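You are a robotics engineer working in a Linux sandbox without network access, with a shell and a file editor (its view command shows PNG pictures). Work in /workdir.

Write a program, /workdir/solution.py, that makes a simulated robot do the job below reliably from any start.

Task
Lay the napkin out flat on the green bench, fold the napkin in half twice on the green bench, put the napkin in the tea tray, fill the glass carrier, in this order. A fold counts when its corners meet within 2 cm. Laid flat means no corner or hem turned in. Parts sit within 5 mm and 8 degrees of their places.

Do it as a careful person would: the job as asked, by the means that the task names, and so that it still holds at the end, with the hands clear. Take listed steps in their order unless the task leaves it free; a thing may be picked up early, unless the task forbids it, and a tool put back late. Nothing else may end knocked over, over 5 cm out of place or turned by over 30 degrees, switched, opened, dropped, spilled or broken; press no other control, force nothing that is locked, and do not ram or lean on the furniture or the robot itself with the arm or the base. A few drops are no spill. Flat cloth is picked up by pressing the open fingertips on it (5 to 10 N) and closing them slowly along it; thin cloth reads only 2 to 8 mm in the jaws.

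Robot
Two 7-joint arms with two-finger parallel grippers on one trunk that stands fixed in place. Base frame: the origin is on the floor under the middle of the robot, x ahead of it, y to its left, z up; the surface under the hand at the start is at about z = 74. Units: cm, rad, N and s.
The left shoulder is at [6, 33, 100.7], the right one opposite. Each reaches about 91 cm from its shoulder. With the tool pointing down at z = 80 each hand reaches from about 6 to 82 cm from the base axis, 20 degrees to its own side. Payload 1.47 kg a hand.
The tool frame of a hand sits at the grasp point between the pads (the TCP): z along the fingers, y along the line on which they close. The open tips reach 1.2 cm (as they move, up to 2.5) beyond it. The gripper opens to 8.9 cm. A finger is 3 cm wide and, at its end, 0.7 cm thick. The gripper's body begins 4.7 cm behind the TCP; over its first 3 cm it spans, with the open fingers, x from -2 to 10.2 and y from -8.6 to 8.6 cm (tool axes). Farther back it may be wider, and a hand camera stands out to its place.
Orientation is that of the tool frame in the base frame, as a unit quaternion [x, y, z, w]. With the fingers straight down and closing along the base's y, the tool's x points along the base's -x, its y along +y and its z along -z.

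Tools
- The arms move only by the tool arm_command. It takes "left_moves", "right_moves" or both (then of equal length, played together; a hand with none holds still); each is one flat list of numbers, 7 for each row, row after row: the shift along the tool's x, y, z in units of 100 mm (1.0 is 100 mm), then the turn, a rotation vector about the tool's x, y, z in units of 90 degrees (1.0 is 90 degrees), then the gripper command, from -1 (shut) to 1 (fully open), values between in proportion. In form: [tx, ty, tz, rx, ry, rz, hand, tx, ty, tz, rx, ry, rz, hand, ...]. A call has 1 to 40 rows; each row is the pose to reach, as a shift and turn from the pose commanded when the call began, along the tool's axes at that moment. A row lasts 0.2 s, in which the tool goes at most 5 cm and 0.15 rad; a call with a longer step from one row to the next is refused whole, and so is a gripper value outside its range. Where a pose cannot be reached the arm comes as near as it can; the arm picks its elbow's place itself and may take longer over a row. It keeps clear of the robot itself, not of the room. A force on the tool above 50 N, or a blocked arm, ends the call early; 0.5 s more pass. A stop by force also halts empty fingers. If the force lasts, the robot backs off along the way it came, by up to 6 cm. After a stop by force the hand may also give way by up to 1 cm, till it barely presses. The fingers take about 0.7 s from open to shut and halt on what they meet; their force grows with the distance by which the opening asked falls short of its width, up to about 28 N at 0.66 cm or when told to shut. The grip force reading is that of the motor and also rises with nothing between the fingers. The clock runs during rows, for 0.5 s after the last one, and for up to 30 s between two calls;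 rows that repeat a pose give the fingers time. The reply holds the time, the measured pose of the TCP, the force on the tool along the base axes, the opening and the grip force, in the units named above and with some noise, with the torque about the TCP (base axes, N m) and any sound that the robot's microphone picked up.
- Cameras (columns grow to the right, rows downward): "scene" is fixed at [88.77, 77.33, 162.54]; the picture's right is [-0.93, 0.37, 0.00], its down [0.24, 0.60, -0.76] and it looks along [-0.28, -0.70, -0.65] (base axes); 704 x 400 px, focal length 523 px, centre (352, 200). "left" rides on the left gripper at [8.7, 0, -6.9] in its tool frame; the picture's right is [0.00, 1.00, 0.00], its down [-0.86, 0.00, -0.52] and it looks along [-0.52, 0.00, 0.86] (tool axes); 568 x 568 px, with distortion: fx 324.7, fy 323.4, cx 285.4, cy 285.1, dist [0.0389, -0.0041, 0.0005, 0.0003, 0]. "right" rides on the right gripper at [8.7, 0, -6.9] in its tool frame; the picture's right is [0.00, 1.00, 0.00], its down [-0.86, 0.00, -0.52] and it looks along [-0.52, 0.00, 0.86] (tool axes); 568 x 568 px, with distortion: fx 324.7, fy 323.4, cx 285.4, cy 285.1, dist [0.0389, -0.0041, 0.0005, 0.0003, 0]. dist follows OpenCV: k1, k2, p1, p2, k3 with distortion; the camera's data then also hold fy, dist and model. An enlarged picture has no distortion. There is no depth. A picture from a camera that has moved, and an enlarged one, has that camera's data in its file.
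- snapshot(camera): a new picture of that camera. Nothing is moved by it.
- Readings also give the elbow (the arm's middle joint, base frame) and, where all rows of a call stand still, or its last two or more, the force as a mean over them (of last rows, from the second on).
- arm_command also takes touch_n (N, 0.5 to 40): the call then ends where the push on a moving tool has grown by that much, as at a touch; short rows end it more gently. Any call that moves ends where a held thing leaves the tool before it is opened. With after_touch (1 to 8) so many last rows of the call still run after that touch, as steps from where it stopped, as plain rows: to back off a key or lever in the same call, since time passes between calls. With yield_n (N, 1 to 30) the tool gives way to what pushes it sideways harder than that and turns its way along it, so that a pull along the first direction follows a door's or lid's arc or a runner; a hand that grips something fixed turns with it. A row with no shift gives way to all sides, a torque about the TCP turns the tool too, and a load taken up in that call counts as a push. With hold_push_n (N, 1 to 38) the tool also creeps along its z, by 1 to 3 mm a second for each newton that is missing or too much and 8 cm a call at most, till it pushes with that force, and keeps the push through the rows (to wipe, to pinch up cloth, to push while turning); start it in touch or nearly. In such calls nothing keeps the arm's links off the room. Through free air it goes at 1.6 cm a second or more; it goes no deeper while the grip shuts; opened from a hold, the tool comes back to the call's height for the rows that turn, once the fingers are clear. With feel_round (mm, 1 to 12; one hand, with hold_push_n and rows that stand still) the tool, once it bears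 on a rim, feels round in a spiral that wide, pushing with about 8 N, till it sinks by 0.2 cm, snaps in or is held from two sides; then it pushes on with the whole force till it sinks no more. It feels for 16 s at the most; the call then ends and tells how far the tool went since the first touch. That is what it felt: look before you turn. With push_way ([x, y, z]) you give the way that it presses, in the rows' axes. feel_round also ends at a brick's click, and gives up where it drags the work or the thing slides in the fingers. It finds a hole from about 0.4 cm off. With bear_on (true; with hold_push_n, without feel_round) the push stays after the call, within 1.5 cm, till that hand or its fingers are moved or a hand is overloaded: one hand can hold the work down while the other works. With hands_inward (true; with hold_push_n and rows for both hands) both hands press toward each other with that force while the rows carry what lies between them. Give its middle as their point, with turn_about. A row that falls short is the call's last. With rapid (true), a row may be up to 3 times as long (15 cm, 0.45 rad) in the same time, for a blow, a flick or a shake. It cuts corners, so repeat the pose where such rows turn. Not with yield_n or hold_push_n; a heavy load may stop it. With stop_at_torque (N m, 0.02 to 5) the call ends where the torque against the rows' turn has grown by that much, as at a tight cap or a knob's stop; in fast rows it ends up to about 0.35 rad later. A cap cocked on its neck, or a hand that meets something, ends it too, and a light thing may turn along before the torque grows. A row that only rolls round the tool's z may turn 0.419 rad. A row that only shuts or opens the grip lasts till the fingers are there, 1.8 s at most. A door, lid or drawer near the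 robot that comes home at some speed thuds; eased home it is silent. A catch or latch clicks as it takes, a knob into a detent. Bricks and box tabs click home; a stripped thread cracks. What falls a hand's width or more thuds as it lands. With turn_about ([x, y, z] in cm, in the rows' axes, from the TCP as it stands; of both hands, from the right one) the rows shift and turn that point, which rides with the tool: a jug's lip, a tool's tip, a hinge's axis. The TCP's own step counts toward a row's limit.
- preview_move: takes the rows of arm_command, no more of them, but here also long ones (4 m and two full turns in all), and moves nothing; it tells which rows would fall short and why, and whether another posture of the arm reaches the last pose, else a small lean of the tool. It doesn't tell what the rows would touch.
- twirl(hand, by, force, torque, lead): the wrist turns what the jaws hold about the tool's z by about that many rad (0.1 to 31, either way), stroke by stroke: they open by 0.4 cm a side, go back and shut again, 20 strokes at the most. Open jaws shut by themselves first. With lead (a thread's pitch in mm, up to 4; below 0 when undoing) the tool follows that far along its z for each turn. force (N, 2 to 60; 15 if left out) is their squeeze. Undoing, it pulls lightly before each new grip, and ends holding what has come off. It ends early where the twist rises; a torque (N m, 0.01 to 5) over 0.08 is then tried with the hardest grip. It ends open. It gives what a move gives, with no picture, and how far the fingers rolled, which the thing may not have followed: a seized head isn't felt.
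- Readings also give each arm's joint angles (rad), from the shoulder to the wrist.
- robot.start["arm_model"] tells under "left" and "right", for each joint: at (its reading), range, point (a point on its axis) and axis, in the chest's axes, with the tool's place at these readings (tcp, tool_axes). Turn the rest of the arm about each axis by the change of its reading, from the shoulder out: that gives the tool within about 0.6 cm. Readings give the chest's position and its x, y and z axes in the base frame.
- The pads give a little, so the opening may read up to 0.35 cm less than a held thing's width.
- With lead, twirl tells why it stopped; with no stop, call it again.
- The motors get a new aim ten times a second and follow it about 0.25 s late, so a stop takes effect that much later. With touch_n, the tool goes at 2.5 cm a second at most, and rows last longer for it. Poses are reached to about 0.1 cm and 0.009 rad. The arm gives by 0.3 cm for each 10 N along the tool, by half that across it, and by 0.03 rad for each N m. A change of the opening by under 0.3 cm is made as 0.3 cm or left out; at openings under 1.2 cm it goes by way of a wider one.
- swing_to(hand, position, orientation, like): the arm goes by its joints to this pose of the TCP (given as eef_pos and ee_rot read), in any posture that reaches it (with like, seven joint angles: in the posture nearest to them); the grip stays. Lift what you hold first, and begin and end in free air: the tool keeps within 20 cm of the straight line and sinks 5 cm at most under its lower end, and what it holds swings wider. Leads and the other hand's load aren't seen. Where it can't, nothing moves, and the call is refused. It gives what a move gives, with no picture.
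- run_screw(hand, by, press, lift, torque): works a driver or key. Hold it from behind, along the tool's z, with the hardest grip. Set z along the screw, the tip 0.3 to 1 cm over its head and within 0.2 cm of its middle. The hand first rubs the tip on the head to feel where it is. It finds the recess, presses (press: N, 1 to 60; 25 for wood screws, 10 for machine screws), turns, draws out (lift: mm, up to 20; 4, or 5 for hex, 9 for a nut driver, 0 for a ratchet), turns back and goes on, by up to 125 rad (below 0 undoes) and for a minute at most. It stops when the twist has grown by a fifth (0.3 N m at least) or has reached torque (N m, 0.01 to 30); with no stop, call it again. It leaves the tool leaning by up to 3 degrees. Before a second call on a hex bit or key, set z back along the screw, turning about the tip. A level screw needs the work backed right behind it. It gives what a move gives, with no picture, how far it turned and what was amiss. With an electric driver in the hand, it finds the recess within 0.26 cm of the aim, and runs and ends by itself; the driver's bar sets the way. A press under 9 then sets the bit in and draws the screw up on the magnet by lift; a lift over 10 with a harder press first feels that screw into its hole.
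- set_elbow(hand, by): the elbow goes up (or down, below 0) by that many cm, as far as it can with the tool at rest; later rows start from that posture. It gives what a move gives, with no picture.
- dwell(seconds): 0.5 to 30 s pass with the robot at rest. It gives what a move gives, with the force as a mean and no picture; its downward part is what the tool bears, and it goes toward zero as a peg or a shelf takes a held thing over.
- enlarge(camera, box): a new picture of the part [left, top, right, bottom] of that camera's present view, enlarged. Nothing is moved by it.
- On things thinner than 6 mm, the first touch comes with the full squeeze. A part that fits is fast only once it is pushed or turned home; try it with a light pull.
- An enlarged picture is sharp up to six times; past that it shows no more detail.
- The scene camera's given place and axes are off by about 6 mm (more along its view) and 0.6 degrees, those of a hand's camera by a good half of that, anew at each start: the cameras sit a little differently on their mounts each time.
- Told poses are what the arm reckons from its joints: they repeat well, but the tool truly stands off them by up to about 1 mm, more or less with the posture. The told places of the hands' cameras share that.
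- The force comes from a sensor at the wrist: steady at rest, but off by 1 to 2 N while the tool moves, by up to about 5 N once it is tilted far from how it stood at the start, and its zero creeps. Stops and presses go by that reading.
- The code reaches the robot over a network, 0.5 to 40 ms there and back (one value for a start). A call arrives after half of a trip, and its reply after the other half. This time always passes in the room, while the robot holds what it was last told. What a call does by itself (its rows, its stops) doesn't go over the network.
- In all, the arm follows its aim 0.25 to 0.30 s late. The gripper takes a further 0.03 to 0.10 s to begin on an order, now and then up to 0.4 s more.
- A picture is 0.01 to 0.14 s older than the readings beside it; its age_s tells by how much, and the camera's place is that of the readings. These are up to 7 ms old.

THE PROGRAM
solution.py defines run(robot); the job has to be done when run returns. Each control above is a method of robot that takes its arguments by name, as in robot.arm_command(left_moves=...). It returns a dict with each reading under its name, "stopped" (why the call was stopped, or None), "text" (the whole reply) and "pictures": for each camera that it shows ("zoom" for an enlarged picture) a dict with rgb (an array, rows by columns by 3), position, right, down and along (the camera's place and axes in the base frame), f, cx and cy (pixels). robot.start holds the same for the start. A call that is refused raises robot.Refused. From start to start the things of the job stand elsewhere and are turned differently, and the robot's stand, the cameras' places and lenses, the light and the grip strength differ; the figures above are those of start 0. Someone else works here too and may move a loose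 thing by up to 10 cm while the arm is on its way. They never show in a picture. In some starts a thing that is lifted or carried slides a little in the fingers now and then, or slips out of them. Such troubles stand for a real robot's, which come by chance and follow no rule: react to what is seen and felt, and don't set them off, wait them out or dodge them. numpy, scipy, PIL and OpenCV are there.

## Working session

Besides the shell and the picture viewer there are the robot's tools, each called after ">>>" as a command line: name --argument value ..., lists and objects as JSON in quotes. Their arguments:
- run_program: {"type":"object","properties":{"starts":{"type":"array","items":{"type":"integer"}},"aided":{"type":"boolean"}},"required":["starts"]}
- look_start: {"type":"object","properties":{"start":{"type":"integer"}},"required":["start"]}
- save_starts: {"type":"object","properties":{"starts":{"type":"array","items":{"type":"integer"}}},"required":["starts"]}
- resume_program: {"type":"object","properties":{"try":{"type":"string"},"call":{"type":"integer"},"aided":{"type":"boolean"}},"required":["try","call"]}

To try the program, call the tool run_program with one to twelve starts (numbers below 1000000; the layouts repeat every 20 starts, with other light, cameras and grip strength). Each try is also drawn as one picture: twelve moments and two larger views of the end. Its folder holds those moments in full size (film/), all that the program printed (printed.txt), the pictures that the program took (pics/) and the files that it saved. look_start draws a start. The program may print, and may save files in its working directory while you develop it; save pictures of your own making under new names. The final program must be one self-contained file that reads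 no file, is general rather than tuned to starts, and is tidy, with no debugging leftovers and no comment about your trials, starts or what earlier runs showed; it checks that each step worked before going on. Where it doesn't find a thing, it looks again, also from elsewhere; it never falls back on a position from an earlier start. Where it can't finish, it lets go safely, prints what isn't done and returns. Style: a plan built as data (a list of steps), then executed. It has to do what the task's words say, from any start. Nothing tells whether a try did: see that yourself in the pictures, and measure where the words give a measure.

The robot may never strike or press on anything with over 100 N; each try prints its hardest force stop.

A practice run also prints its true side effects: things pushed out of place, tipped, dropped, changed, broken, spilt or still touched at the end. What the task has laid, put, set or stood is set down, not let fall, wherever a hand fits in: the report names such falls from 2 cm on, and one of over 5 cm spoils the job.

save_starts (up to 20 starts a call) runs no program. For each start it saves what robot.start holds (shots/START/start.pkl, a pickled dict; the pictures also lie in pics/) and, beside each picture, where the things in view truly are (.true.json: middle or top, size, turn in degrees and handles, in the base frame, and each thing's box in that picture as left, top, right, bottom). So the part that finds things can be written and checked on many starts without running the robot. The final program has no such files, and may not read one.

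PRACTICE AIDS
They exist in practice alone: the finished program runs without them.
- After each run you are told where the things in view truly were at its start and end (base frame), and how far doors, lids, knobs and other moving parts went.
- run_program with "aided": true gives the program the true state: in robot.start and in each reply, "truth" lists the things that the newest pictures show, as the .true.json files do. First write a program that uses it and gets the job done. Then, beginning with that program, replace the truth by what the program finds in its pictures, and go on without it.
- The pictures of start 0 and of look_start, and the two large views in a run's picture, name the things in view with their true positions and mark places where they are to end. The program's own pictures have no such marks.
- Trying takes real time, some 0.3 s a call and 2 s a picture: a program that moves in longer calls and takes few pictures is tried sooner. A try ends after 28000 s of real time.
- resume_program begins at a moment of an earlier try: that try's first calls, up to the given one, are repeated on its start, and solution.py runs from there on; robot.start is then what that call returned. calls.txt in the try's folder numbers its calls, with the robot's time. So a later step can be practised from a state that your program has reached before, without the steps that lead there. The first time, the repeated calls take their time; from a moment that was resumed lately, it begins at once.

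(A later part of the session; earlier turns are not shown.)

```bash
cd /workdir; ls runs/011_start0 | head -40; for s in 1 2 3; do echo == $s; cut -c1-250 runs/011_start$s/log.txt; done
```

```text
calls.txt
d01_top.jpg
d02_aim.jpg
d03_top.jpg
d04_aim.jpg
d05_aim.jpg
d06_top.jpg
d07_aim.jpg
d08_aim.jpg
film
film.png
log.txt
moves.txt
pics
printed.txt
solution.py
== 1
  0.0 /workdir/runs/011_start1 1
  0.0 {'follow': 0.5, 'bear': 0.0, 'rows': 5, 'open': 2.0, 'away': 1.5, 'rise': 1.5, 'lean': 20, 'height': 1.5, 'slack': 0.6, 'least': 24, 'tries': 5}
  0.0 scene [ 52.36 -15.64] [ 52.36 -45.64] [61.78 14.05]
 12.3 stock {'left': array([ 0.36,  0.16, -0.11, -0.15, -0.04, -0.22]), 'right': array([ 0.15, -0.15, -0.33,  0.19,  0.18, -0.42])} rms 0.029 [ 53.43 -45.69   4.9 ] [61.25 14.52  1.95] [array([45.97,  9.03]), array([37.99, 19.74]), array([48.35, 19.4
 12.3 spot (array([ 49.75, -14.19]), np.float64(4.0))
 17.1    seen area 199 whole True call 14 truth [[53.4, -13.5, 74.1], [42.5, -20.2, 74.6], [46.4, -12.5, 75.2], [53.2, -17.6, 78.9]] 0.17 81.20
 17.1 holds 39.12 {'right': (array([ 42.26, -20.1 ]), np.float64(0.93), 1, array([107.1,  -0. ,   0. ]), 1)}
 19.4    aim right [ 0.01 -0.05]
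 20.8    press {'right': np.float64(4.5)} [np.float64(76.54)]
 21.5    press {'right': np.float64(4.5)} [np.float64(76.54)]
 22.3    press {'right': np.float64(5.5)} [np.float64(76.52)]
 23.8    shut [(0.15, array([-1.7, -0.2,  6.5]), np.float64(76.56))]
 25.0    lifted [0.15]
 37.9    laid call 23 truth [[63.1, -12.2, 77.7], [34.0, -11.6, 76.3], [59.4, -24.0, 74.1], [69.2, -10.7, 74.1]] 0.47 78.70
 43.0    seen area 531 whole True call 26 truth [[63.3, -12.0, 77.6], [33.0, -11.7, 74.1], [59.4, -24.0, 74.1], [69.2, -10.7, 74.1]] 0.47 78.50
 43.0 holds 21.58 {'left': (array([60.47, -3.73]), np.float64(0.46), 1, array([160.09,  -0.  ,   0.  ]), -1), 'right': (array([ 32.41, -12.29]), 0.79, 1, array([109.43,  -0.  ,   0.  ]), 1)}
 46.1    !!  left hand out of reach, approached as far as the arm can: row 5 (row 5: joint 1 at its end (1 is at the shoulder); short by 2.2 cm and 0.105 rad) [ 59.98  -5.1   81.97 160.09   0.     0.     3.3 ] [ 33.78 -11.81  81.97 109.43   0.     0.
 46.9    !!  left hand out of reach, approached as far as the arm can: row 1 (row 1: joint 1 at its end (1 is at the shoulder); short by 2.3 cm and 0.105 rad) [ 59.98  -5.1   81.97 160.09   0.     0.     3.3 ] [ 33.78 -11.81  81.97 109.43   0.     0.
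 49.9    seen area 531 whole True call 31 truth [[63.3, -12.0, 77.6], [33.0, -11.7, 74.1], [59.4, -24.0, 74.1], [69.2, -10.7, 74.1]] 0.47 78.50
 49.9 holds 21.15 {'left': (array([60.42, -3.61]), np.float64(0.49), 1, array([158.37,  -0.  ,   0.  ]), -1), 'right': (array([ 32.37, -12.21]), 0.79, 1, array([108.17,  -0.  ,   0.  ]), 1)}
 52.0    !!  left hand out of reach, approached as far as the arm can: row 4 (row 4: joint 1 at its end (1 is at the shoulder); short by 2.2 cm and 0.017 rad) [ 59.89  -4.96  81.97 158.37   0.     0.     3.3 ] [ 33.75 -11.76  81.97 108.17   0.     0.
 52.9    !!  left hand out of reach, approached as far as the arm can: row 1 (row 1: joint 1 at its end (1 is at the shoulder); short by 2.0 cm and 0.017 rad) [ 59.89  -4.96  81.97 158.37   0.     0.     3.3 ] [ 33.75 -11.76  81.97 108.17   0.     0.
 56.5    seen area 532 whole True call 36 truth [[63.3, -12.0, 77.6], [33.0, -11.7, 74.1], [59.4, -24.0, 74.1], [69.2, -10.7, 74.1]] 0.47 78.50
 56.5 holds 21.30 {'left': (array([60.39, -3.59]), np.float64(0.45), 1, array([159.8,  -0. ,   0. ]), -1), 'right': (array([ 32.39, -12.17]), 0.79, 1, array([108.46,  -0.  ,   0.  ]), 1)}
 58.5    !!  left hand out of reach, approached as far as the arm can: row 4 (row 4: joint 1 at its end (1 is at the shoulder); short by 2.1 cm and 0.0 rad) [ 59.89  -4.95  81.97 159.8    0.     0.     3.3 ] [ 33.76 -11.71  81.97 108.46   0.     0.  
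 60.0    !!  left hand out of reach, approached as far as the arm can: row 1 (row 1: joint 1 at its end (1 is at the shoulder); short by 1.9 cm and 0.017 rad) [ 59.89  -4.95  81.97 159.8    0.     0.     3.3 ] [ 33.76 -11.71  81.97 108.46   0.     0.
 63.1    seen area 532 whole True call 41 truth [[63.3, -12.0, 77.6], [33.0, -11.7, 74.1], [59.4, -24.0, 74.1], [69.2, -10.7, 74.1]] 0.47 78.50
 63.1 holds 21.18 {'left': (array([60.41, -3.63]), np.float64(0.48), 1, array([158.9,  -0. ,   0. ]), -1), 'right': (array([ 32.4 , -12.26]), 0.79, 1, array([109.54,  -0.  ,   0.  ]), 1)}
 66.0    !!  left hand out of reach, approached as far as the arm can: row 4 (row 4: joint 1 at its end (1 is at the shoulder); short by 2.2 cm and 0.0 rad) [ 59.89  -4.98  81.97 158.9    0.     0.     3.3 ] [ 33.77 -11.78  81.97 109.54   0.     0.  
 67.5    !!  left hand out of reach, approached as far as the arm can: row 1 (row 1: joint 1 at its end (1 is at the shoulder); short by 2.1 cm and 0.0 rad) [ 59.89  -4.98  81.97 158.9    0.     0.     3.3 ] [ 33.77 -11.78  81.97 109.54   0.     0.  
 69.0 FAIL the napkin did not come to lie flat
== 2
  0.0 /workdir/runs/011_start2 2
  0.0 {'follow': 0.0, 'bear': 0.0, 'rows': 1, 'open': 1.5, 'away': 2.5, 'rise': 1.0, 'lean': 35, 'height': 0.4, 'slack': 0.6, 'least': 17, 'tries': 5}
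  0.0 scene [ 45.61 -17.86] [ 45.61 -47.86] [56.24 12.34]
 12.3 stock {'left': array([-0.22,  0.29, -0.03, -0.3 , -0.25,  0.04]), 'right': array([ 0.08,  0.23, -0.4 , -0.03, -0.17, -0.3 ])} rms 0.025 [ 45.54 -46.65  22.79] [56.72 14.54  5.03] [array([43.36,  7.13]), array([33.91, 17.03]), array([43.7 , 18.6
 12.3 spot (array([ 49.75, -12.9 ]), np.float64(6.0))
 16.9    seen area 201 whole True call 14 truth [[48.4, -13.5, 74.1], [37.5, -20.2, 74.6], [41.4, -12.5, 75.2], [48.2, -17.6, 78.9]] 0.17 81.20
 16.9 holds 27.51 {'left': (array([ 54.52, -10.49]), 0.0, 0, array([149.64,  -0.  ,   0.  ]), -1), 'right': (array([ 37.4 , -20.49]), np.float64(0.93), 1, array([109.15,  -0.  ,   0.  ]), 1)}
 20.8    aim left [-1.16 -0.84]
 20.8    aim right [0.03 0.3 ]
 22.3    press {'left': np.float64(3.1), 'right': np.float64(4.1)} [np.float64(76.63), np.float64(76.55)]
 23.0    press {'left': np.float64(3.9), 'right': np.float64(5.8)} [np.float64(76.62), np.float64(76.52)]
 23.7    press {'left': np.float64(5.1), 'right': np.float64(5.7)} [np.float64(76.59), np.float64(76.52)]
 24.9    shut [(0.24, array([ 0. , -1. ,  4.8]), np.float64(76.59)), (0.15, array([1.2, 0.5, 5.7]), np.float64(76.55))]
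 26.8    lifted [0.24, 0.15]
 34.5    !! stopped in row 6 (left hand): the force on the tool changed by as much as was asked; the c [ 71.4   13.51 114.38  96.    34.81   3.66   0.  ] [ 76.41 -34.23 114.38  96.    34.81   3.66   0.  ]
 34.5    taut 26.66 [array([-1.7, -1.1, -0.2]), array([-1.1,  1.5, -1. ])] [0.2, 0.15]
 34.5    hung call 24 truth [[79.1, -4.6, 102.9], [76.2, -23.8, 113.1], [74.4, -8.3, 91.7], [72.6, 0.4, 109.6]] 0.16 115.60
 43.0    laid call 25 truth [[45.0, -9.6, 76.2], [35.4, -27.5, 75.4], [54.6, -9.7, 74.1], [35.1, -2.9, 74.2]] 0.37 78.50
 50.5    !!  right hand out of reach, approached as far as the arm can: row 9 (row 9: the arm would meet the robot's body; short by 2.3 cm and 0.0 rad) [29.16 -1.77 82.99 96.11 34.54  4.15  1.5 ] [ 31.89 -27.7   82.86  95.86  34.77   3.43   1.5 ]
 51.2    !!  right hand out of reach, approached as far as the arm can: row 1 (row 1: the arm would meet the robot's body; short by 6.8 cm and 0.0 rad) [ 38.    23.1  102.    96.11   0.     0.     1.5 ] [ 49.75  -6.44 109.97  90.     0.   -16.     8.
 51.9    !!  right hand out of reach, approached as far as the arm can: row 1 (row 1: the arm would meet the robot's body; short by 6.7 cm and 0.0 rad) [ 38.    23.1  102.    96.11   0.     0.     1.5 ] [ 49.75  -6.44 109.97  90.     0.   -16.     8.
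 52.6    !!  right hand out of reach, approached as far as the arm can: row 1 (row 1: the arm would meet the robot's body; short by 6.8 cm and 0.0 rad) [ 38.    23.1  102.    95.95   0.    -0.     1.5 ] [ 43.29 -12.9  109.97 180.    16.    -0.     8.
 53.4    !!  right hand out of reach, approached as far as the arm can: row 1 (row 1: the arm would meet the robot's body; short by 6.8 cm and 0.0 rad) [ 38.    23.1  102.    95.95   0.     0.     1.5 ] [ 43.29 -12.9  109.97 180.    16.    -0.     8.
 54.1    !!  right hand out of reach, approached as far as the arm can: row 1 (row 1: the arm would meet the robot's body; short by 6.8 cm and 0.0 rad) [35.07 14.83 99.33 96.11 11.51  1.38  1.5 ] [ 43.77 -22.14 104.65 211.98  11.55  11.84   8.9 ]
 54.1 refused row 1 steps farther than a row can; nothing moved
 54.8    !!  right hand out of reach, approached as far as the arm can: row 1 (row 1: the arm would meet the robot's body; short by 6.8 cm and 0.0 rad) [35.07 14.83 99.33 96.11 11.51  1.38  1.5 ] [ 43.77 -22.14 104.65 211.98  11.55  11.84   8.9 ]
 54.8 refused row 1 steps farther than a row can; nothing moved
 55.5    !!  right hand out of reach, approached as far as the arm can: row 1 (row 1: the arm would meet the robot's body; short by 6.8 cm and 0.0 rad) [ 38.    23.1  102.    96.11   0.     0.     1.5 ] [ 47.02  -7.69 109.97  90.     0.   -16.     8.
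 56.3    !!  right hand out of reach, approached as far as the arm can: row 1 (row 1: the arm would meet the robot's body; short by 6.8 cm and 0.0 rad) [ 38.    23.1  102.    96.11   0.     0.     1.5 ] [ 47.02  -7.69 109.97  90.     0.   -16.     8.
 57.0    !!  right hand out of reach, approached as far as the arm can: row 1 (row 1: the arm would meet the robot's body; short by 6.8 cm and 0.0 rad) [ 38.    23.1  102.    96.03   0.     0.     1.5 ] [ 40.56 -14.15 109.97 180.    16.    -0.     8.
 57.7    !!  right hand out of reach, approached as far as the arm can: row 1 (row 1: the arm would meet the robot's body; short by 6.8 cm and 0.0 rad) [ 38.    23.1  102.    96.03   0.     0.     1.5 ] [ 40.56 -14.15 109.97 180.    16.    -0.     8.
 58.4    !!  right hand out of reach, approached as far as the arm can: row 1 (row 1: the arm would meet the robot's body; short by 6.8 cm and 0.0 rad) [35.07 14.82 99.35 96.03 11.52  1.38  1.5 ] [ 41.96 -22.97 104.65 211.98  11.55  11.84   8.9 ]
 58.4 refused row 1 steps farther than a row can; nothing moved
 59.2    !!  right hand out of reach, approached as far as the arm can: row 1 (row 1: the arm would meet the robot's body; short by 6.8 cm and 0.0 rad) [35.07 14.82 99.35 96.03 11.52  1.38  1.5 ] [ 41.96 -22.97 104.65 211.98  11.55  11.84   8.9 ]
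 59.2 refused row 1 steps farther than a row can; nothing moved
 59.9    !!  right hand out of reach, approached as far as the arm can: row 1 (row 1: the arm would meet the robot's body; short by 6.8 cm and 0.0 rad) [ 38.    23.1  102.    96.03   0.     0.     1.5 ] [ 44.3   -8.95 109.97  90.     0.   -16.     8.
 60.6    !!  right hand out of reach, approached as far as the arm can: row 1 (row 1: the arm would meet the robot's body; short by 6.8 cm and 0.0 rad) [ 38.    23.1  102.    96.03   0.     0.     1.5 ] [ 44.3   -8.95 109.97  90.     0.   -16.     8.
 61.3    !!  right hand out of reach, approached as far as the arm can: row 1 (row 1: the arm would meet the robot's body; short by 6.8 cm and 0.0 rad) [ 38.    23.1  102.    96.03   0.     0.     1.5 ] [ 37.84 -15.41 109.97 180.    16.    -0.     8.
 62.0    !!  right hand out of reach, approached as far as the arm can: row 1 (row 1: the arm would meet the robot's body; short by 6.8 cm and 0.0 rad) [ 38.    23.1  102.    96.03   0.     0.     1.5 ] [ 37.84 -15.41 109.97 180.    16.    -0.     8.
 62.8    !!  right hand out of reach, approached as far as the arm can: row 1 (row 1: the arm would meet the robot's body; short by 6.8 cm and 0.0 rad) [35.07 14.82 99.35 96.03 11.52  1.38  1.5 ] [ 40.14 -23.81 104.65 211.98  11.55  11.84   8.9 ]
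 62.8 refused row 1 steps farther than a row can; nothing moved
 63.5    !!  right hand out of reach, approached as far as the arm can: row 1 (row 1: the arm would meet the robot's body; short by 6.8 cm and 0.0 rad) [35.07 14.82 99.35 96.03 11.52  1.38  1.5 ] [ 40.14 -23.81 104.65 211.98  11.55  11.84   8.9 ]
 63.5 refused row 1 steps farther than a row can; nothing moved
 64.2    !!  right hand out of reach, approached as far as the arm can: row 1 (row 1: the arm would meet the robot's body; short by 6.8 cm and 0.0 rad) [ 38.    23.1  102.    96.03   0.     0.     1.5 ] [ 41.57 -10.2  109.97  90.     0.   -16.     8.
 64.9    !!  right hand out of reach, approached as far as the arm can: row 1 (row 1: the arm would meet the robot's body; short by 6.8 cm and 0.0 rad) [ 38.    23.1  102.    96.03   0.     0.     1.5 ] [ 41.57 -10.2  109.97  90.     0.   -16.     8.
 65.7    !!  right hand out of reach, approached as far as the arm can: row 1 (row 1: the arm would meet the robot's body; short by 6.8 cm and 0.0 rad) [ 38.    23.1  102.    96.03   0.     0.     1.5 ] [ 35.11 -16.66 109.97 180.    16.    -0.     8.
 66.4    !!  right hand out of reach, approached as far as the arm can: row 1 (row 1: the arm would meet the robot's body; short by 6.8 cm and 0.0 rad) [ 38.    23.1  102.    96.03   0.     0.     1.5 ] [ 35.11 -16.66 109.97 180.    16.    -0.     8.
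 67.1    !!  right hand out of reach, approached as far as the arm can: row 1 (row 1: the arm would meet the robot's body; short by 6.8 cm and 0.0 rad) [35.07 14.82 99.35 96.03 11.52  1.38  1.5 ] [ 38.32 -24.64 104.65 211.98  11.55  11.84   8.9 ]
 67.1 refused row 1 steps farther than a row can; nothing moved
 67.8    !!  right hand out of reach, approached as far as the arm can: row 1 (row 1: the arm would meet the robot's body; short by 6.8 cm and 0.0 rad) [35.07 14.82 99.35 96.03 11.52  1.38  1.5 ] [ 38.32 -24.64 104.65 211.98  11.55  11.84   8.9 ]
 67.8 refused row 1 steps farther than a row can; nothing moved
 68.6    !!  right hand out of reach, approached as far as the arm can: row 1 (row 1: the arm would meet the robot's body; short by 6.8 cm and 0.0 rad) [ 38.    23.1  102.    96.03   0.     0.     1.5 ] [ 38.85 -11.45 109.97  90.     0.   -16.     8.
 69.3    !!  right hand out of reach, approached as far as the arm can: row 1 (row 1: the arm would meet the robot's body; short by 6.8 cm and 0.0 rad) [ 38.    23.1  102.    96.03   0.     0.     1.5 ] [ 38.85 -11.45 109.97  90.     0.   -16.     8.
 70.0    !!  right hand out of reach, approached as far as the arm can: row 1 (row 1: the arm would meet the robot's body; short by 6.8 cm and 0.0 rad) [ 38.    23.1  102.    96.03   0.     0.     1.5 ] [ 32.38 -17.91 109.97 180.    16.    -0.     8.
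 70.7    !!  right hand out of reach, approached as far as the arm can: row 1 (row 1: the arm would meet the robot's body; short by 6.8 cm and 0.0 rad) [ 38.    23.1  102.    96.03   0.     0.     1.5 ] [ 32.38 -17.91 109.97 180.    16.    -0.     8.
 71.5    !!  right hand out of reach, approached as far as the arm can: row 1 (row 1: the arm would meet the robot's body; short by 6.8 cm and 0.0 rad) [35.07 14.82 99.35 96.03 11.52  1.38  1.5 ] [ 36.5  -25.48 104.65 211.98  11.55  11.84   8.9 ]
 71.5 refused row 1 steps farther than a row can; nothing moved
 72.2    !!  right hand out of reach, approached as far as the arm can: row 1 (row 1: the arm would meet the robot's body; short by 6.8 cm and 0.0 rad) [35.07 14.82 99.35 96.03 11.52  1.38  1.5 ] [ 36.5  -25.48 104.65 211.98  11.55  11.84   8.9 ]
< truncated lines 109-110 >
...0.   -16.     8.
 73.6    !!  right hand out of reach, approached as far as the arm can: row 1 (row 1: the arm would meet the robot's body; short by 6.8 cm and 0.0 rad) [ 38.    23.1  102.    96.03   0.     0.     1.5 ] [ 36.12 -12.7  109.97  90.     0.   -16.     8.
 74.3    !!  right hand out of reach, approached as far as the arm can: row 1 (row 1: the arm would meet the robot's body; short by 6.8 cm and 0.0 rad) [ 38.    23.1  102.    96.03   0.     0.     1.5 ] [ 29.66 -19.16 109.97 180.    16.    -0.     8.
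 75.1    !!  right hand out of reach, approached as far as the arm can: row 1 (row 1: the arm would meet the robot's body; short by 6.8 cm and 0.0 rad) [ 38.    23.1  102.    96.03   0.     0.     1.5 ] [ 29.66 -19.16 109.97 180.    16.    -0.     8.
 75.8    !!  right hand out of reach, approached as far as the arm can: row 1 (row 1: the arm would meet the robot's body; short by 6.8 cm and 0.0 rad) [35.07 14.82 99.35 96.03 11.52  1.38  1.5 ] [ 34.69 -26.31 104.65 211.98  11.55  11.84   8.9 ]
 75.8 refused row 1 steps farther than a row can; nothing moved
 76.5    !!  right hand out of reach, approached as far as the arm can: row 1 (row 1: the arm would meet the robot's body; short by 6.8 cm and 0.0 rad) [35.07 14.82 99.35 96.03 11.52  1.38  1.5 ] [ 34.69 -26.31 104.65 211.98  11.55  11.84   8.9 ]
 76.5 refused row 1 steps farther than a row can; nothing moved
 77.3    !!  right hand out of reach, approached as far as the arm can: row 1 (row 1: the arm would meet the robot's body; short by 6.8 cm and 0.0 rad) [ 38.    23.1  102.    96.03   0.     0.     1.5 ] [ 33.39 -13.95 109.97  90.     0.   -16.     8.
 78.0    !!  right hand out of reach, approached as far as the arm can: row 1 (row 1: the arm would meet the robot's body; short by 6.8 cm and 0.0 rad) [ 38.    23.1  102.    96.03   0.     0.     1.5 ] [ 33.39 -13.95 109.97  90.     0.   -16.     8.
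 78.7    !!  right hand out of reach, approached as far as the arm can: row 1 (row 1: the arm would meet the robot's body; short by 6.8 cm and 0.0 rad) [ 38.    23.1  102.    96.03   0.     0.     1.5 ] [ 30.6  -20.42 111.51 180.     4.     0.     8.
 79.4    !!  right hand out of reach, approached as far as the arm can: row 1 (row 1: the arm would meet the robot's body; short by 6.8 cm and 0.0 rad) [ 38.    23.1  102.    96.03   0.     0.     1.5 ] [ 30.6  -20.42 111.51 180.     4.     0.     8.
 80.2    !!  right hand out of reach, approached as far as the arm can: row 1 (row 1: the arm would meet the robot's body; short by 6.8 cm and 0.0 rad) [35.07 14.82 99.35 96.03 11.52  1.38  1.5 ] [ 32.87 -27.15 104.65 211.98  11.55  11.84   8.9 ]
 80.2 refused row 1 steps farther than a row can; nothing moved
 80.9    !!  right hand out of reach, approached as far as the arm can: row 1 (row 1: the arm would meet the robot's body; short by 6.8 cm and 0.0 rad) [35.07 14.82 99.35 96.03 11.52  1.38  1.5 ] [ 32.87 -27.15 104.65 211.98  11.55  11.84   8.9 ]
 80.9 refused row 1 steps farther than a row can; nothing moved
 81.6    !!  right hand out of reach, approached as far as the arm can: row 1 (row 1: the arm would meet the robot's body; short by 6.8 cm and 0.0 rad) [ 38.    23.1  102.    96.03   0.     0.     1.5 ] [ 30.67 -15.21 109.97  90.     0.   -16.     8.
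 82.3    !!  right hand out of reach, approached as far as the arm can: row 1 (row 1: the arm would meet the robot's body; short by 6.8 cm and 0.0 rad) [ 38.    23.1  102.    96.03   0.     0.     1.5 ] [ 30.67 -15.21 109.97  90.     0.   -16.     8.
 83.1    !!  right hand out of reach, approached as far as the arm can: row 1 (row 1: the arm would meet the robot's body; short by 6.8 cm and 0.0 rad) [35.07 14.82 99.35 96.03 11.52  1.38  1.5 ] [ 31.05 -25.54 105.67 211.98  11.55   3.84   8.9 ]
 83.1 refused row 1 steps farther than a row can; nothing moved
 83.8    !!  right hand out of reach, approached as far as the arm can: row 1 (row 1: the arm would meet the robot's body; short by 6.8 cm and 0.0 rad) [35.07 14.82 99.35 96.03 11.52  1.38  1.5 ] [ 31.05 -25.54 105.67 211.98  11.55   3.84   8.9 ]
 83.8 refused row 1 steps farther than a row can; nothing moved
 84.5    !!  right hand out of reach, approached as far as the arm can: row 1 (row 1: the arm would meet the robot's body; short by 6.8 cm and 0.0 rad) [ 38.    23.1  102.    96.03   0.     0.     1.5 ] [ 27.94 -16.46 109.97  90.     0.   -16.     8.
 85.2    !!  right hand out of reach, approached as far as the arm can: row 1 (row 1: the arm would meet the robot's body; short by 6.8 cm and 0.0 rad) [ 38.    23.1  102.    96.03   0.     0.     1.5 ] [ 27.94 -16.46 109.97  90.     0.   -16.     8.
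 85.2 FAIL no view of the bench could be reached
== 3
  0.0 /workdir/runs/011_start3 3
  0.0 {'follow': 0.5, 'bear': 0.0, 'rows': 5, 'open': 2.5, 'away': 1.5, 'rise': 1.5, 'lean': 20, 'height': 0.4, 'slack': 0.6, 'least': 17, 'tries': 5}
  0.0 scene [ 42.21 -19.75] [ 42.21 -49.75] [52.02  7.38]
 11.0 stock {'left': array([-0.25,  0.23, -0.41, -0.46,  0.47,  0.24]), 'right': array([ 0.31, -0.02,  0.58, -0.03, -0.22, -0.57])} rms 0.045 [ 42.65 -53.85   4.92] [51.82  7.27  4.93] [array([28.54,  3.25]), array([27.85, 12.62]), array([36.75,  4.6
 11.0 spot (array([ 49.75, -20.1 ]), np.float64(0.0))
 15.1    seen area 199 whole True call 14 truth [[43.4, -18.5, 74.1], [32.5, -25.2, 74.6], [36.4, -17.5, 75.2], [43.2, -22.6, 78.9]] 0.17 81.20
 15.1 holds 26.16 {'left': (array([ 49.46, -15.69]), np.float64(0.47), 0, array([150.9,  -0. ,   0. ]), -1), 'right': (array([ 32.25, -25.32]), np.float64(0.94), 1, array([107.32,  -0.  ,   0.  ]), 1)}
 19.1    aim left [-0.96 -0.66]
 19.1    aim right [0.12 0.08]
 20.6    press {'left': np.float64(3.5), 'right': np.float64(5.5)} [np.float64(76.67), np.float64(76.61)]
 21.3    press {'left': np.float64(4.3), 'right': np.float64(6.0)} [np.float64(76.66), np.float64(76.59)]
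 22.1    press {'left': np.float64(5.3), 'right': np.float64(6.1)} [np.float64(76.6), np.float64(76.59)]
 23.8    shut [(0.31, array([0.6, 1.2, 6.5]), np.float64(76.7)), (0.16, array([-1.9, -0.6,  7.9]), np.float64(76.63))]
 25.7    lifted [0.23, 0.16]
 32.1    !! stopped in row 4 (right hand): the force on the tool changed by as much as was asked; the  [ 73.98   4.19 114.44  90.    36.6   -6.95   0.  ] [ 74.31 -44.04 114.51  90.    27.9   -1.26   0.  ]
 32.1    taut 24.10 [array([-0.2, -1. , -0.1]), array([-0.7,  2.7, -0.3])] [0.23, 0.16]
 32.1    hung call 24 truth [[80.5, -13.8, 104.0], [75.1, -32.1, 112.8], [74.3, -17.2, 92.7], [74.6, -9.0, 107.8]] 0.14 115.10
 39.7    laid call 25 truth [[44.2, -22.8, 74.5], [34.2, -32.0, 75.3], [52.9, -16.0, 74.1], [32.1, -9.4, 74.1]] 0.33 79.40
 45.0    !!  right hand out of reach, approached as far as the arm can: row 8 (row 8: joint 1, 5 at its end (1 is at the shoulder); short by 1.4 cm and 0.017 rad) [32.34 -8.5  83.74 90.58 20.86  0.1   2.5 ] [ 32.13 -31.97  83.5   89.92  19.87  -0.5  
 45.8    !!  right hand out of reach, approached as far as the arm can: row 1 (row 1: joint 1, 5 at its end (1 is at the shoulder); short by 3.7 cm and 0.017 rad) [ 38.   15.9 102.   90.    0.    0.    2.5] [ 49.75 -13.64 109.97  90.     0.   -16.   
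 46.5    !!  right hand out of reach, approached as far as the arm can: row 1 (row 1: joint 1, 5 at its end (1 is at the shoulder); short by 2.5 cm and 0.017 rad) [ 38.   15.9 102.   90.    0.    0.    2.5] [ 49.75 -13.64 109.97  90.     0.   -16.   
 47.3    !!  right hand out of reach, approached as far as the arm can: row 1 (row 1: joint 1, 5 at its end (1 is at the shoulder); short by 5.0 cm and 0.017 rad) [ 38.    15.9  102.    90.16   0.     0.     2.5 ] [ 43.29 -20.1  109.97 180.    16.   
 48.0    !!  right hand out of reach, approached as far as the arm can: row 1 (row 1: joint 1, 5 at its end (1 is at the shoulder); short by 1.1 cm and 0.017 rad) [ 38.    15.9  102.    90.16   0.     0.     2.5 ] [ 43.29 -20.1  109.97 180.    16.   
 49.0    !!  right hand out of reach, approached as far as the arm can: row 2 (row 2: joint 1, 5 at its end (1 is at the shoulder); short by 0.5 cm and 0.07 rad) [35.71  6.15 98.8  90.16  8.08  0.08  2.5 ] [ 43.01 -28.68 103.58 197.51   8.09   7.2   
 49.0 refused row 1 steps farther than a row can; nothing moved
 50.0    !!  right hand out of reach, approached as far as the arm can: row 2 (row 2: joint 1, 5 at its end (1 is at the shoulder); short by 2.3 cm and 0.332 rad) [ 36.87  11.04 100.41  90.11   4.01   0.07   2.5 ] [ 46.35 -27.66 106.69 232.98   4.03 
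 50.0 refused row 1 steps farther than a row can; nothing moved
 51.5    !!  right hand out of reach, approached as far as the arm can: row 3 (row 3: joint 1, 6 at its end (1 is at the shoulder); short by 4.7 cm and 0.122 rad) [ 38.    15.9  102.    90.08   0.     0.     2.5 ] [ 46.87 -14.49 109.97  90.     0.   
 52.2    !!  right hand out of reach, approached as far as the arm can: row 1 (row 1: joint 1, 6 at its end (1 is at the shoulder); short by 4.7 cm and 0.122 rad) [ 38.    15.9  102.    90.08   0.     0.     2.5 ] [ 46.87 -14.49 109.97  90.    -0.   
 54.1    seen area 426 whole True call 38 truth [[44.3, -21.2, 74.2], [34.2, -30.5, 74.1], [52.1, -13.0, 74.1], [29.0, -11.3, 74.1]] 0.38 77.70
 54.1 holds 4.09 {'left': (array([ 52.08, -13.68]), np.float64(0.93), 0, array([85.65,  0.  ,  0.  ]), -1), 'right': (array([ 33.74, -32.8 ]), 0.79, 1, array([177.45,  -0.  ,   0.  ]), 1)}
 56.8    aim left [-0.07  0.7 ]
 56.8    aim right [0.01 0.45]
 58.3    press {'left': np.float64(3.1), 'right': np.float64(10.2)} [np.float64(76.59), np.float64(76.62)]
 59.0    press {'left': np.float64(4.2), 'right': np.float64(7.0)} [np.float64(76.58), np.float64(76.64)]
 59.8    press {'left': np.float64(6.1), 'right': np.float64(6.9)} [np.float64(76.56), np.float64(76.65)]
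 61.3    shut [(0.16, array([1.3, 0. , 5.2]), np.float64(76.57)), (0.16, array([-0.4, -0.9,  5.6]), np.float64(76.67))]
 62.4    lifted [0.16, 0.16]
 67.3    !!  right hand out of reach, approached as far as the arm can: row 20 (row 20: joint 6 at its end (1 is at the shoulder); short by 1.5 cm and 0.0 rad) [ 69.98  -7.66 110.47  90.    36.94 -10.63   0.  ] [ 70.63 -32.1  110.57  90.    20.     0
 68.3    !!  right hand out of reach, approached as far as the arm can: row 1 (row 1: joint 6 at its end (1 is at the shoulder); short by 0.8 cm and 0.0 rad) [ 70.4    4.01 110.56  90.    25.48  -2.44   0.  ] [ 70.63 -44.1  110.57  90.    20.     0. 
 68.3    taut 25.17 [array([-0.1, -0.3, -0.3]), array([-0.7,  1. , -0.3])] [0.16, 0.16]
 68.3    hung call 48 truth [[57.5, -26.4, 80.3], [63.0, -33.7, 106.7], [63.8, -7.6, 109.8], [66.4, -5.4, 78.0]] 0.09 109.80
 69.8    !!  right hand out of reach, approached as far as the arm can: row 1 (row 1: joint 6 at its end (1 is at the shoulder); short by 4.3 cm and 0.0 rad) [33.63 -7.81 76.97 90.   20.    0.    0.  ] [ 33.63 -32.38  76.97  90.    20.     0.     0. 
 69.8    laid call 49 truth [[59.1, -22.9, 80.7], [63.1, -33.7, 106.7], [67.2, -7.9, 109.5], [66.2, -5.5, 77.5]] 0.11 109.50
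 73.4    !!  right hand out of reach, approached as far as the arm can: row 7 (row 7: joint 6 at its end (1 is at the shoulder); short by 1.6 cm and 0.0 rad) [ 65.25  -7.25 116.61  89.92  32.73  -7.59   2.5 ] [ 60.4  -32.41 116.9   89.92  20.19  -0.0
 74.5    !!  right hand out of reach, approached as far as the arm can: row 2 (row 2: joint 1, 6 at its end (1 is at the shoulder); short by 2.1 cm and 0.052 rad) [ 38.    15.9  102.    89.92   0.     0.     2.5 ] [ 49.75 -13.64 109.97  90.     0.   
 75.8    !!  right hand out of reach, approached as far as the arm can: row 1 (row 1: joint 1, 6 at its end (1 is at the shoulder); short by 4.0 cm and 0.087 rad) [ 38.    15.9  102.    89.92   0.     0.     2.5 ] [ 49.75 -13.64 109.97  90.     0.   
 77.6    seen area 287 whole False call 54 truth [[59.8, -25.0, 74.4], [64.8, -43.9, 74.8], [59.5, -24.6, 74.1], [68.8, -9.6, 74.7]] 0.27 77.50
 79.1    !!  right hand out of reach, approached as far as the arm can: row 3 (row 3: joint 6, 7 at its end (1 is at the shoulder); short by 4.9 cm and 0.314 rad) [ 63.38 -34.12 112.97 270.     0.    16.     8.9 ]
 79.8    !!  right hand out of reach, approached as far as the arm can: row 1 (row 1: joint 6, 7 at its end (1 is at the shoulder); short by 4.9 cm and 0.314 rad) [ 63.38 -34.12 112.97 270.     0.    16.     8.9 ]
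 80.8    seen area 297 whole True call 58 truth [[59.8, -25.0, 74.4], [64.8, -43.9, 74.8], [59.5, -24.6, 74.1], [68.8, -9.6, 74.7]] 0.27 77.50
 80.8 holds 25.20 {'left': (array([ 56.53, -24.56]), np.float64(0.9), 0, array([ 83.92,  -3.18, -29.83]), 1), 'right': (array([ 64.82, -44.74]), np.float64(0.54), 1, array([222.,  -0.,  -0.]), 1)}
 82.7    !!  right hand out of reach, approached as far as the arm can: row 2 (row 2: joint 6, 7 at its end (1 is at the shoulder); short by 0.9 cm and 0.035 rad) [ 58.11 -23.49  82.14  83.92  -3.18 -29.83   3.3 ] [ 63.85 -43.67  81.97 222.     0.   
 84.0    !!  right hand out of reach, approached as far as the arm can: row 1 (row 1: joint 6, 7 at its end (1 is at the shoulder); short by 4.3 cm and 0.14 rad) [ 58.11 -23.49  82.14  83.92  -3.18 -29.83   3.3 ] [ 63.85 -43.67  81.97 222.     0.    
 87.4    seen area 297 whole True call 63 truth [[59.8, -25.0, 74.4], [64.8, -43.9, 74.8], [59.5, -24.6, 74.1], [68.8, -9.6, 74.7]] 0.27 77.50
 87.4 holds 25.26 {'left': (array([ 56.47, -24.5 ]), np.float64(0.9), 0, array([ 83.73,  -3.28, -29.82]), 1), 'right': (array([ 64.72, -44.77]), np.float64(0.5), 1, array([220.,  -0.,  -0.]), 1)}
 89.9    !!  right hand out of reach, approached as far as the arm can: row 3 (row 3: joint 6, 7 at its end (1 is at the shoulder); short by 4.3 cm and 0.14 rad) [ 58.05 -23.43  82.14  83.73  -3.28 -29.82   3.3 ] [ 63.78 -43.66  81.97 220.     0.    
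 92.0    !!  right hand out of reach, approached as far as the arm can: row 1 (row 1: joint 6, 7 at its end (1 is at the shoulder); short by 6.4 cm and 0.209 rad) [ 58.05 -23.43  82.14  83.73  -3.28 -29.82   3.3 ] [ 63.78 -43.66  81.97 220.     0.   
 94.9    seen area 298 whole True call 68 truth [[59.8, -25.0, 74.4], [64.8, -43.9, 74.8], [59.5, -24.6, 74.1], [68.8, -9.6, 74.7]] 0.27 77.50
 94.9 holds 25.27 {'left': (array([ 56.51, -24.51]), np.float64(0.9), 0, array([ 83.77,  -3.26, -29.82]), 1), 'right': (array([ 64.75, -44.71]), np.float64(0.51), 1, array([221.58,  -0.  ,  -0.  ]), 1)}
 97.4    !!  right hand out of reach, approached as far as the arm can: row 3 (row 3: joint 6, 7 at its end (1 is at the shoulder); short by 4.2 cm and 0.14 rad) [ 58.08 -23.44  82.14  83.77  -3.26 -29.82   3.3 ] [ 63.79 -43.62  81.97 221.58   0.    
 99.4    !!  right hand out of reach, approached as far as the arm can: row 1 (row 1: joint 6, 7 at its end (1 is at the shoulder); short by 6.4 cm and 0.209 rad) [ 58.08 -23.44  82.14  83.77  -3.26 -29.82   3.3 ] [ 63.79 -43.62  81.97 221.58   0.   
100.4 FAIL the napkin did not come to lie flat
```

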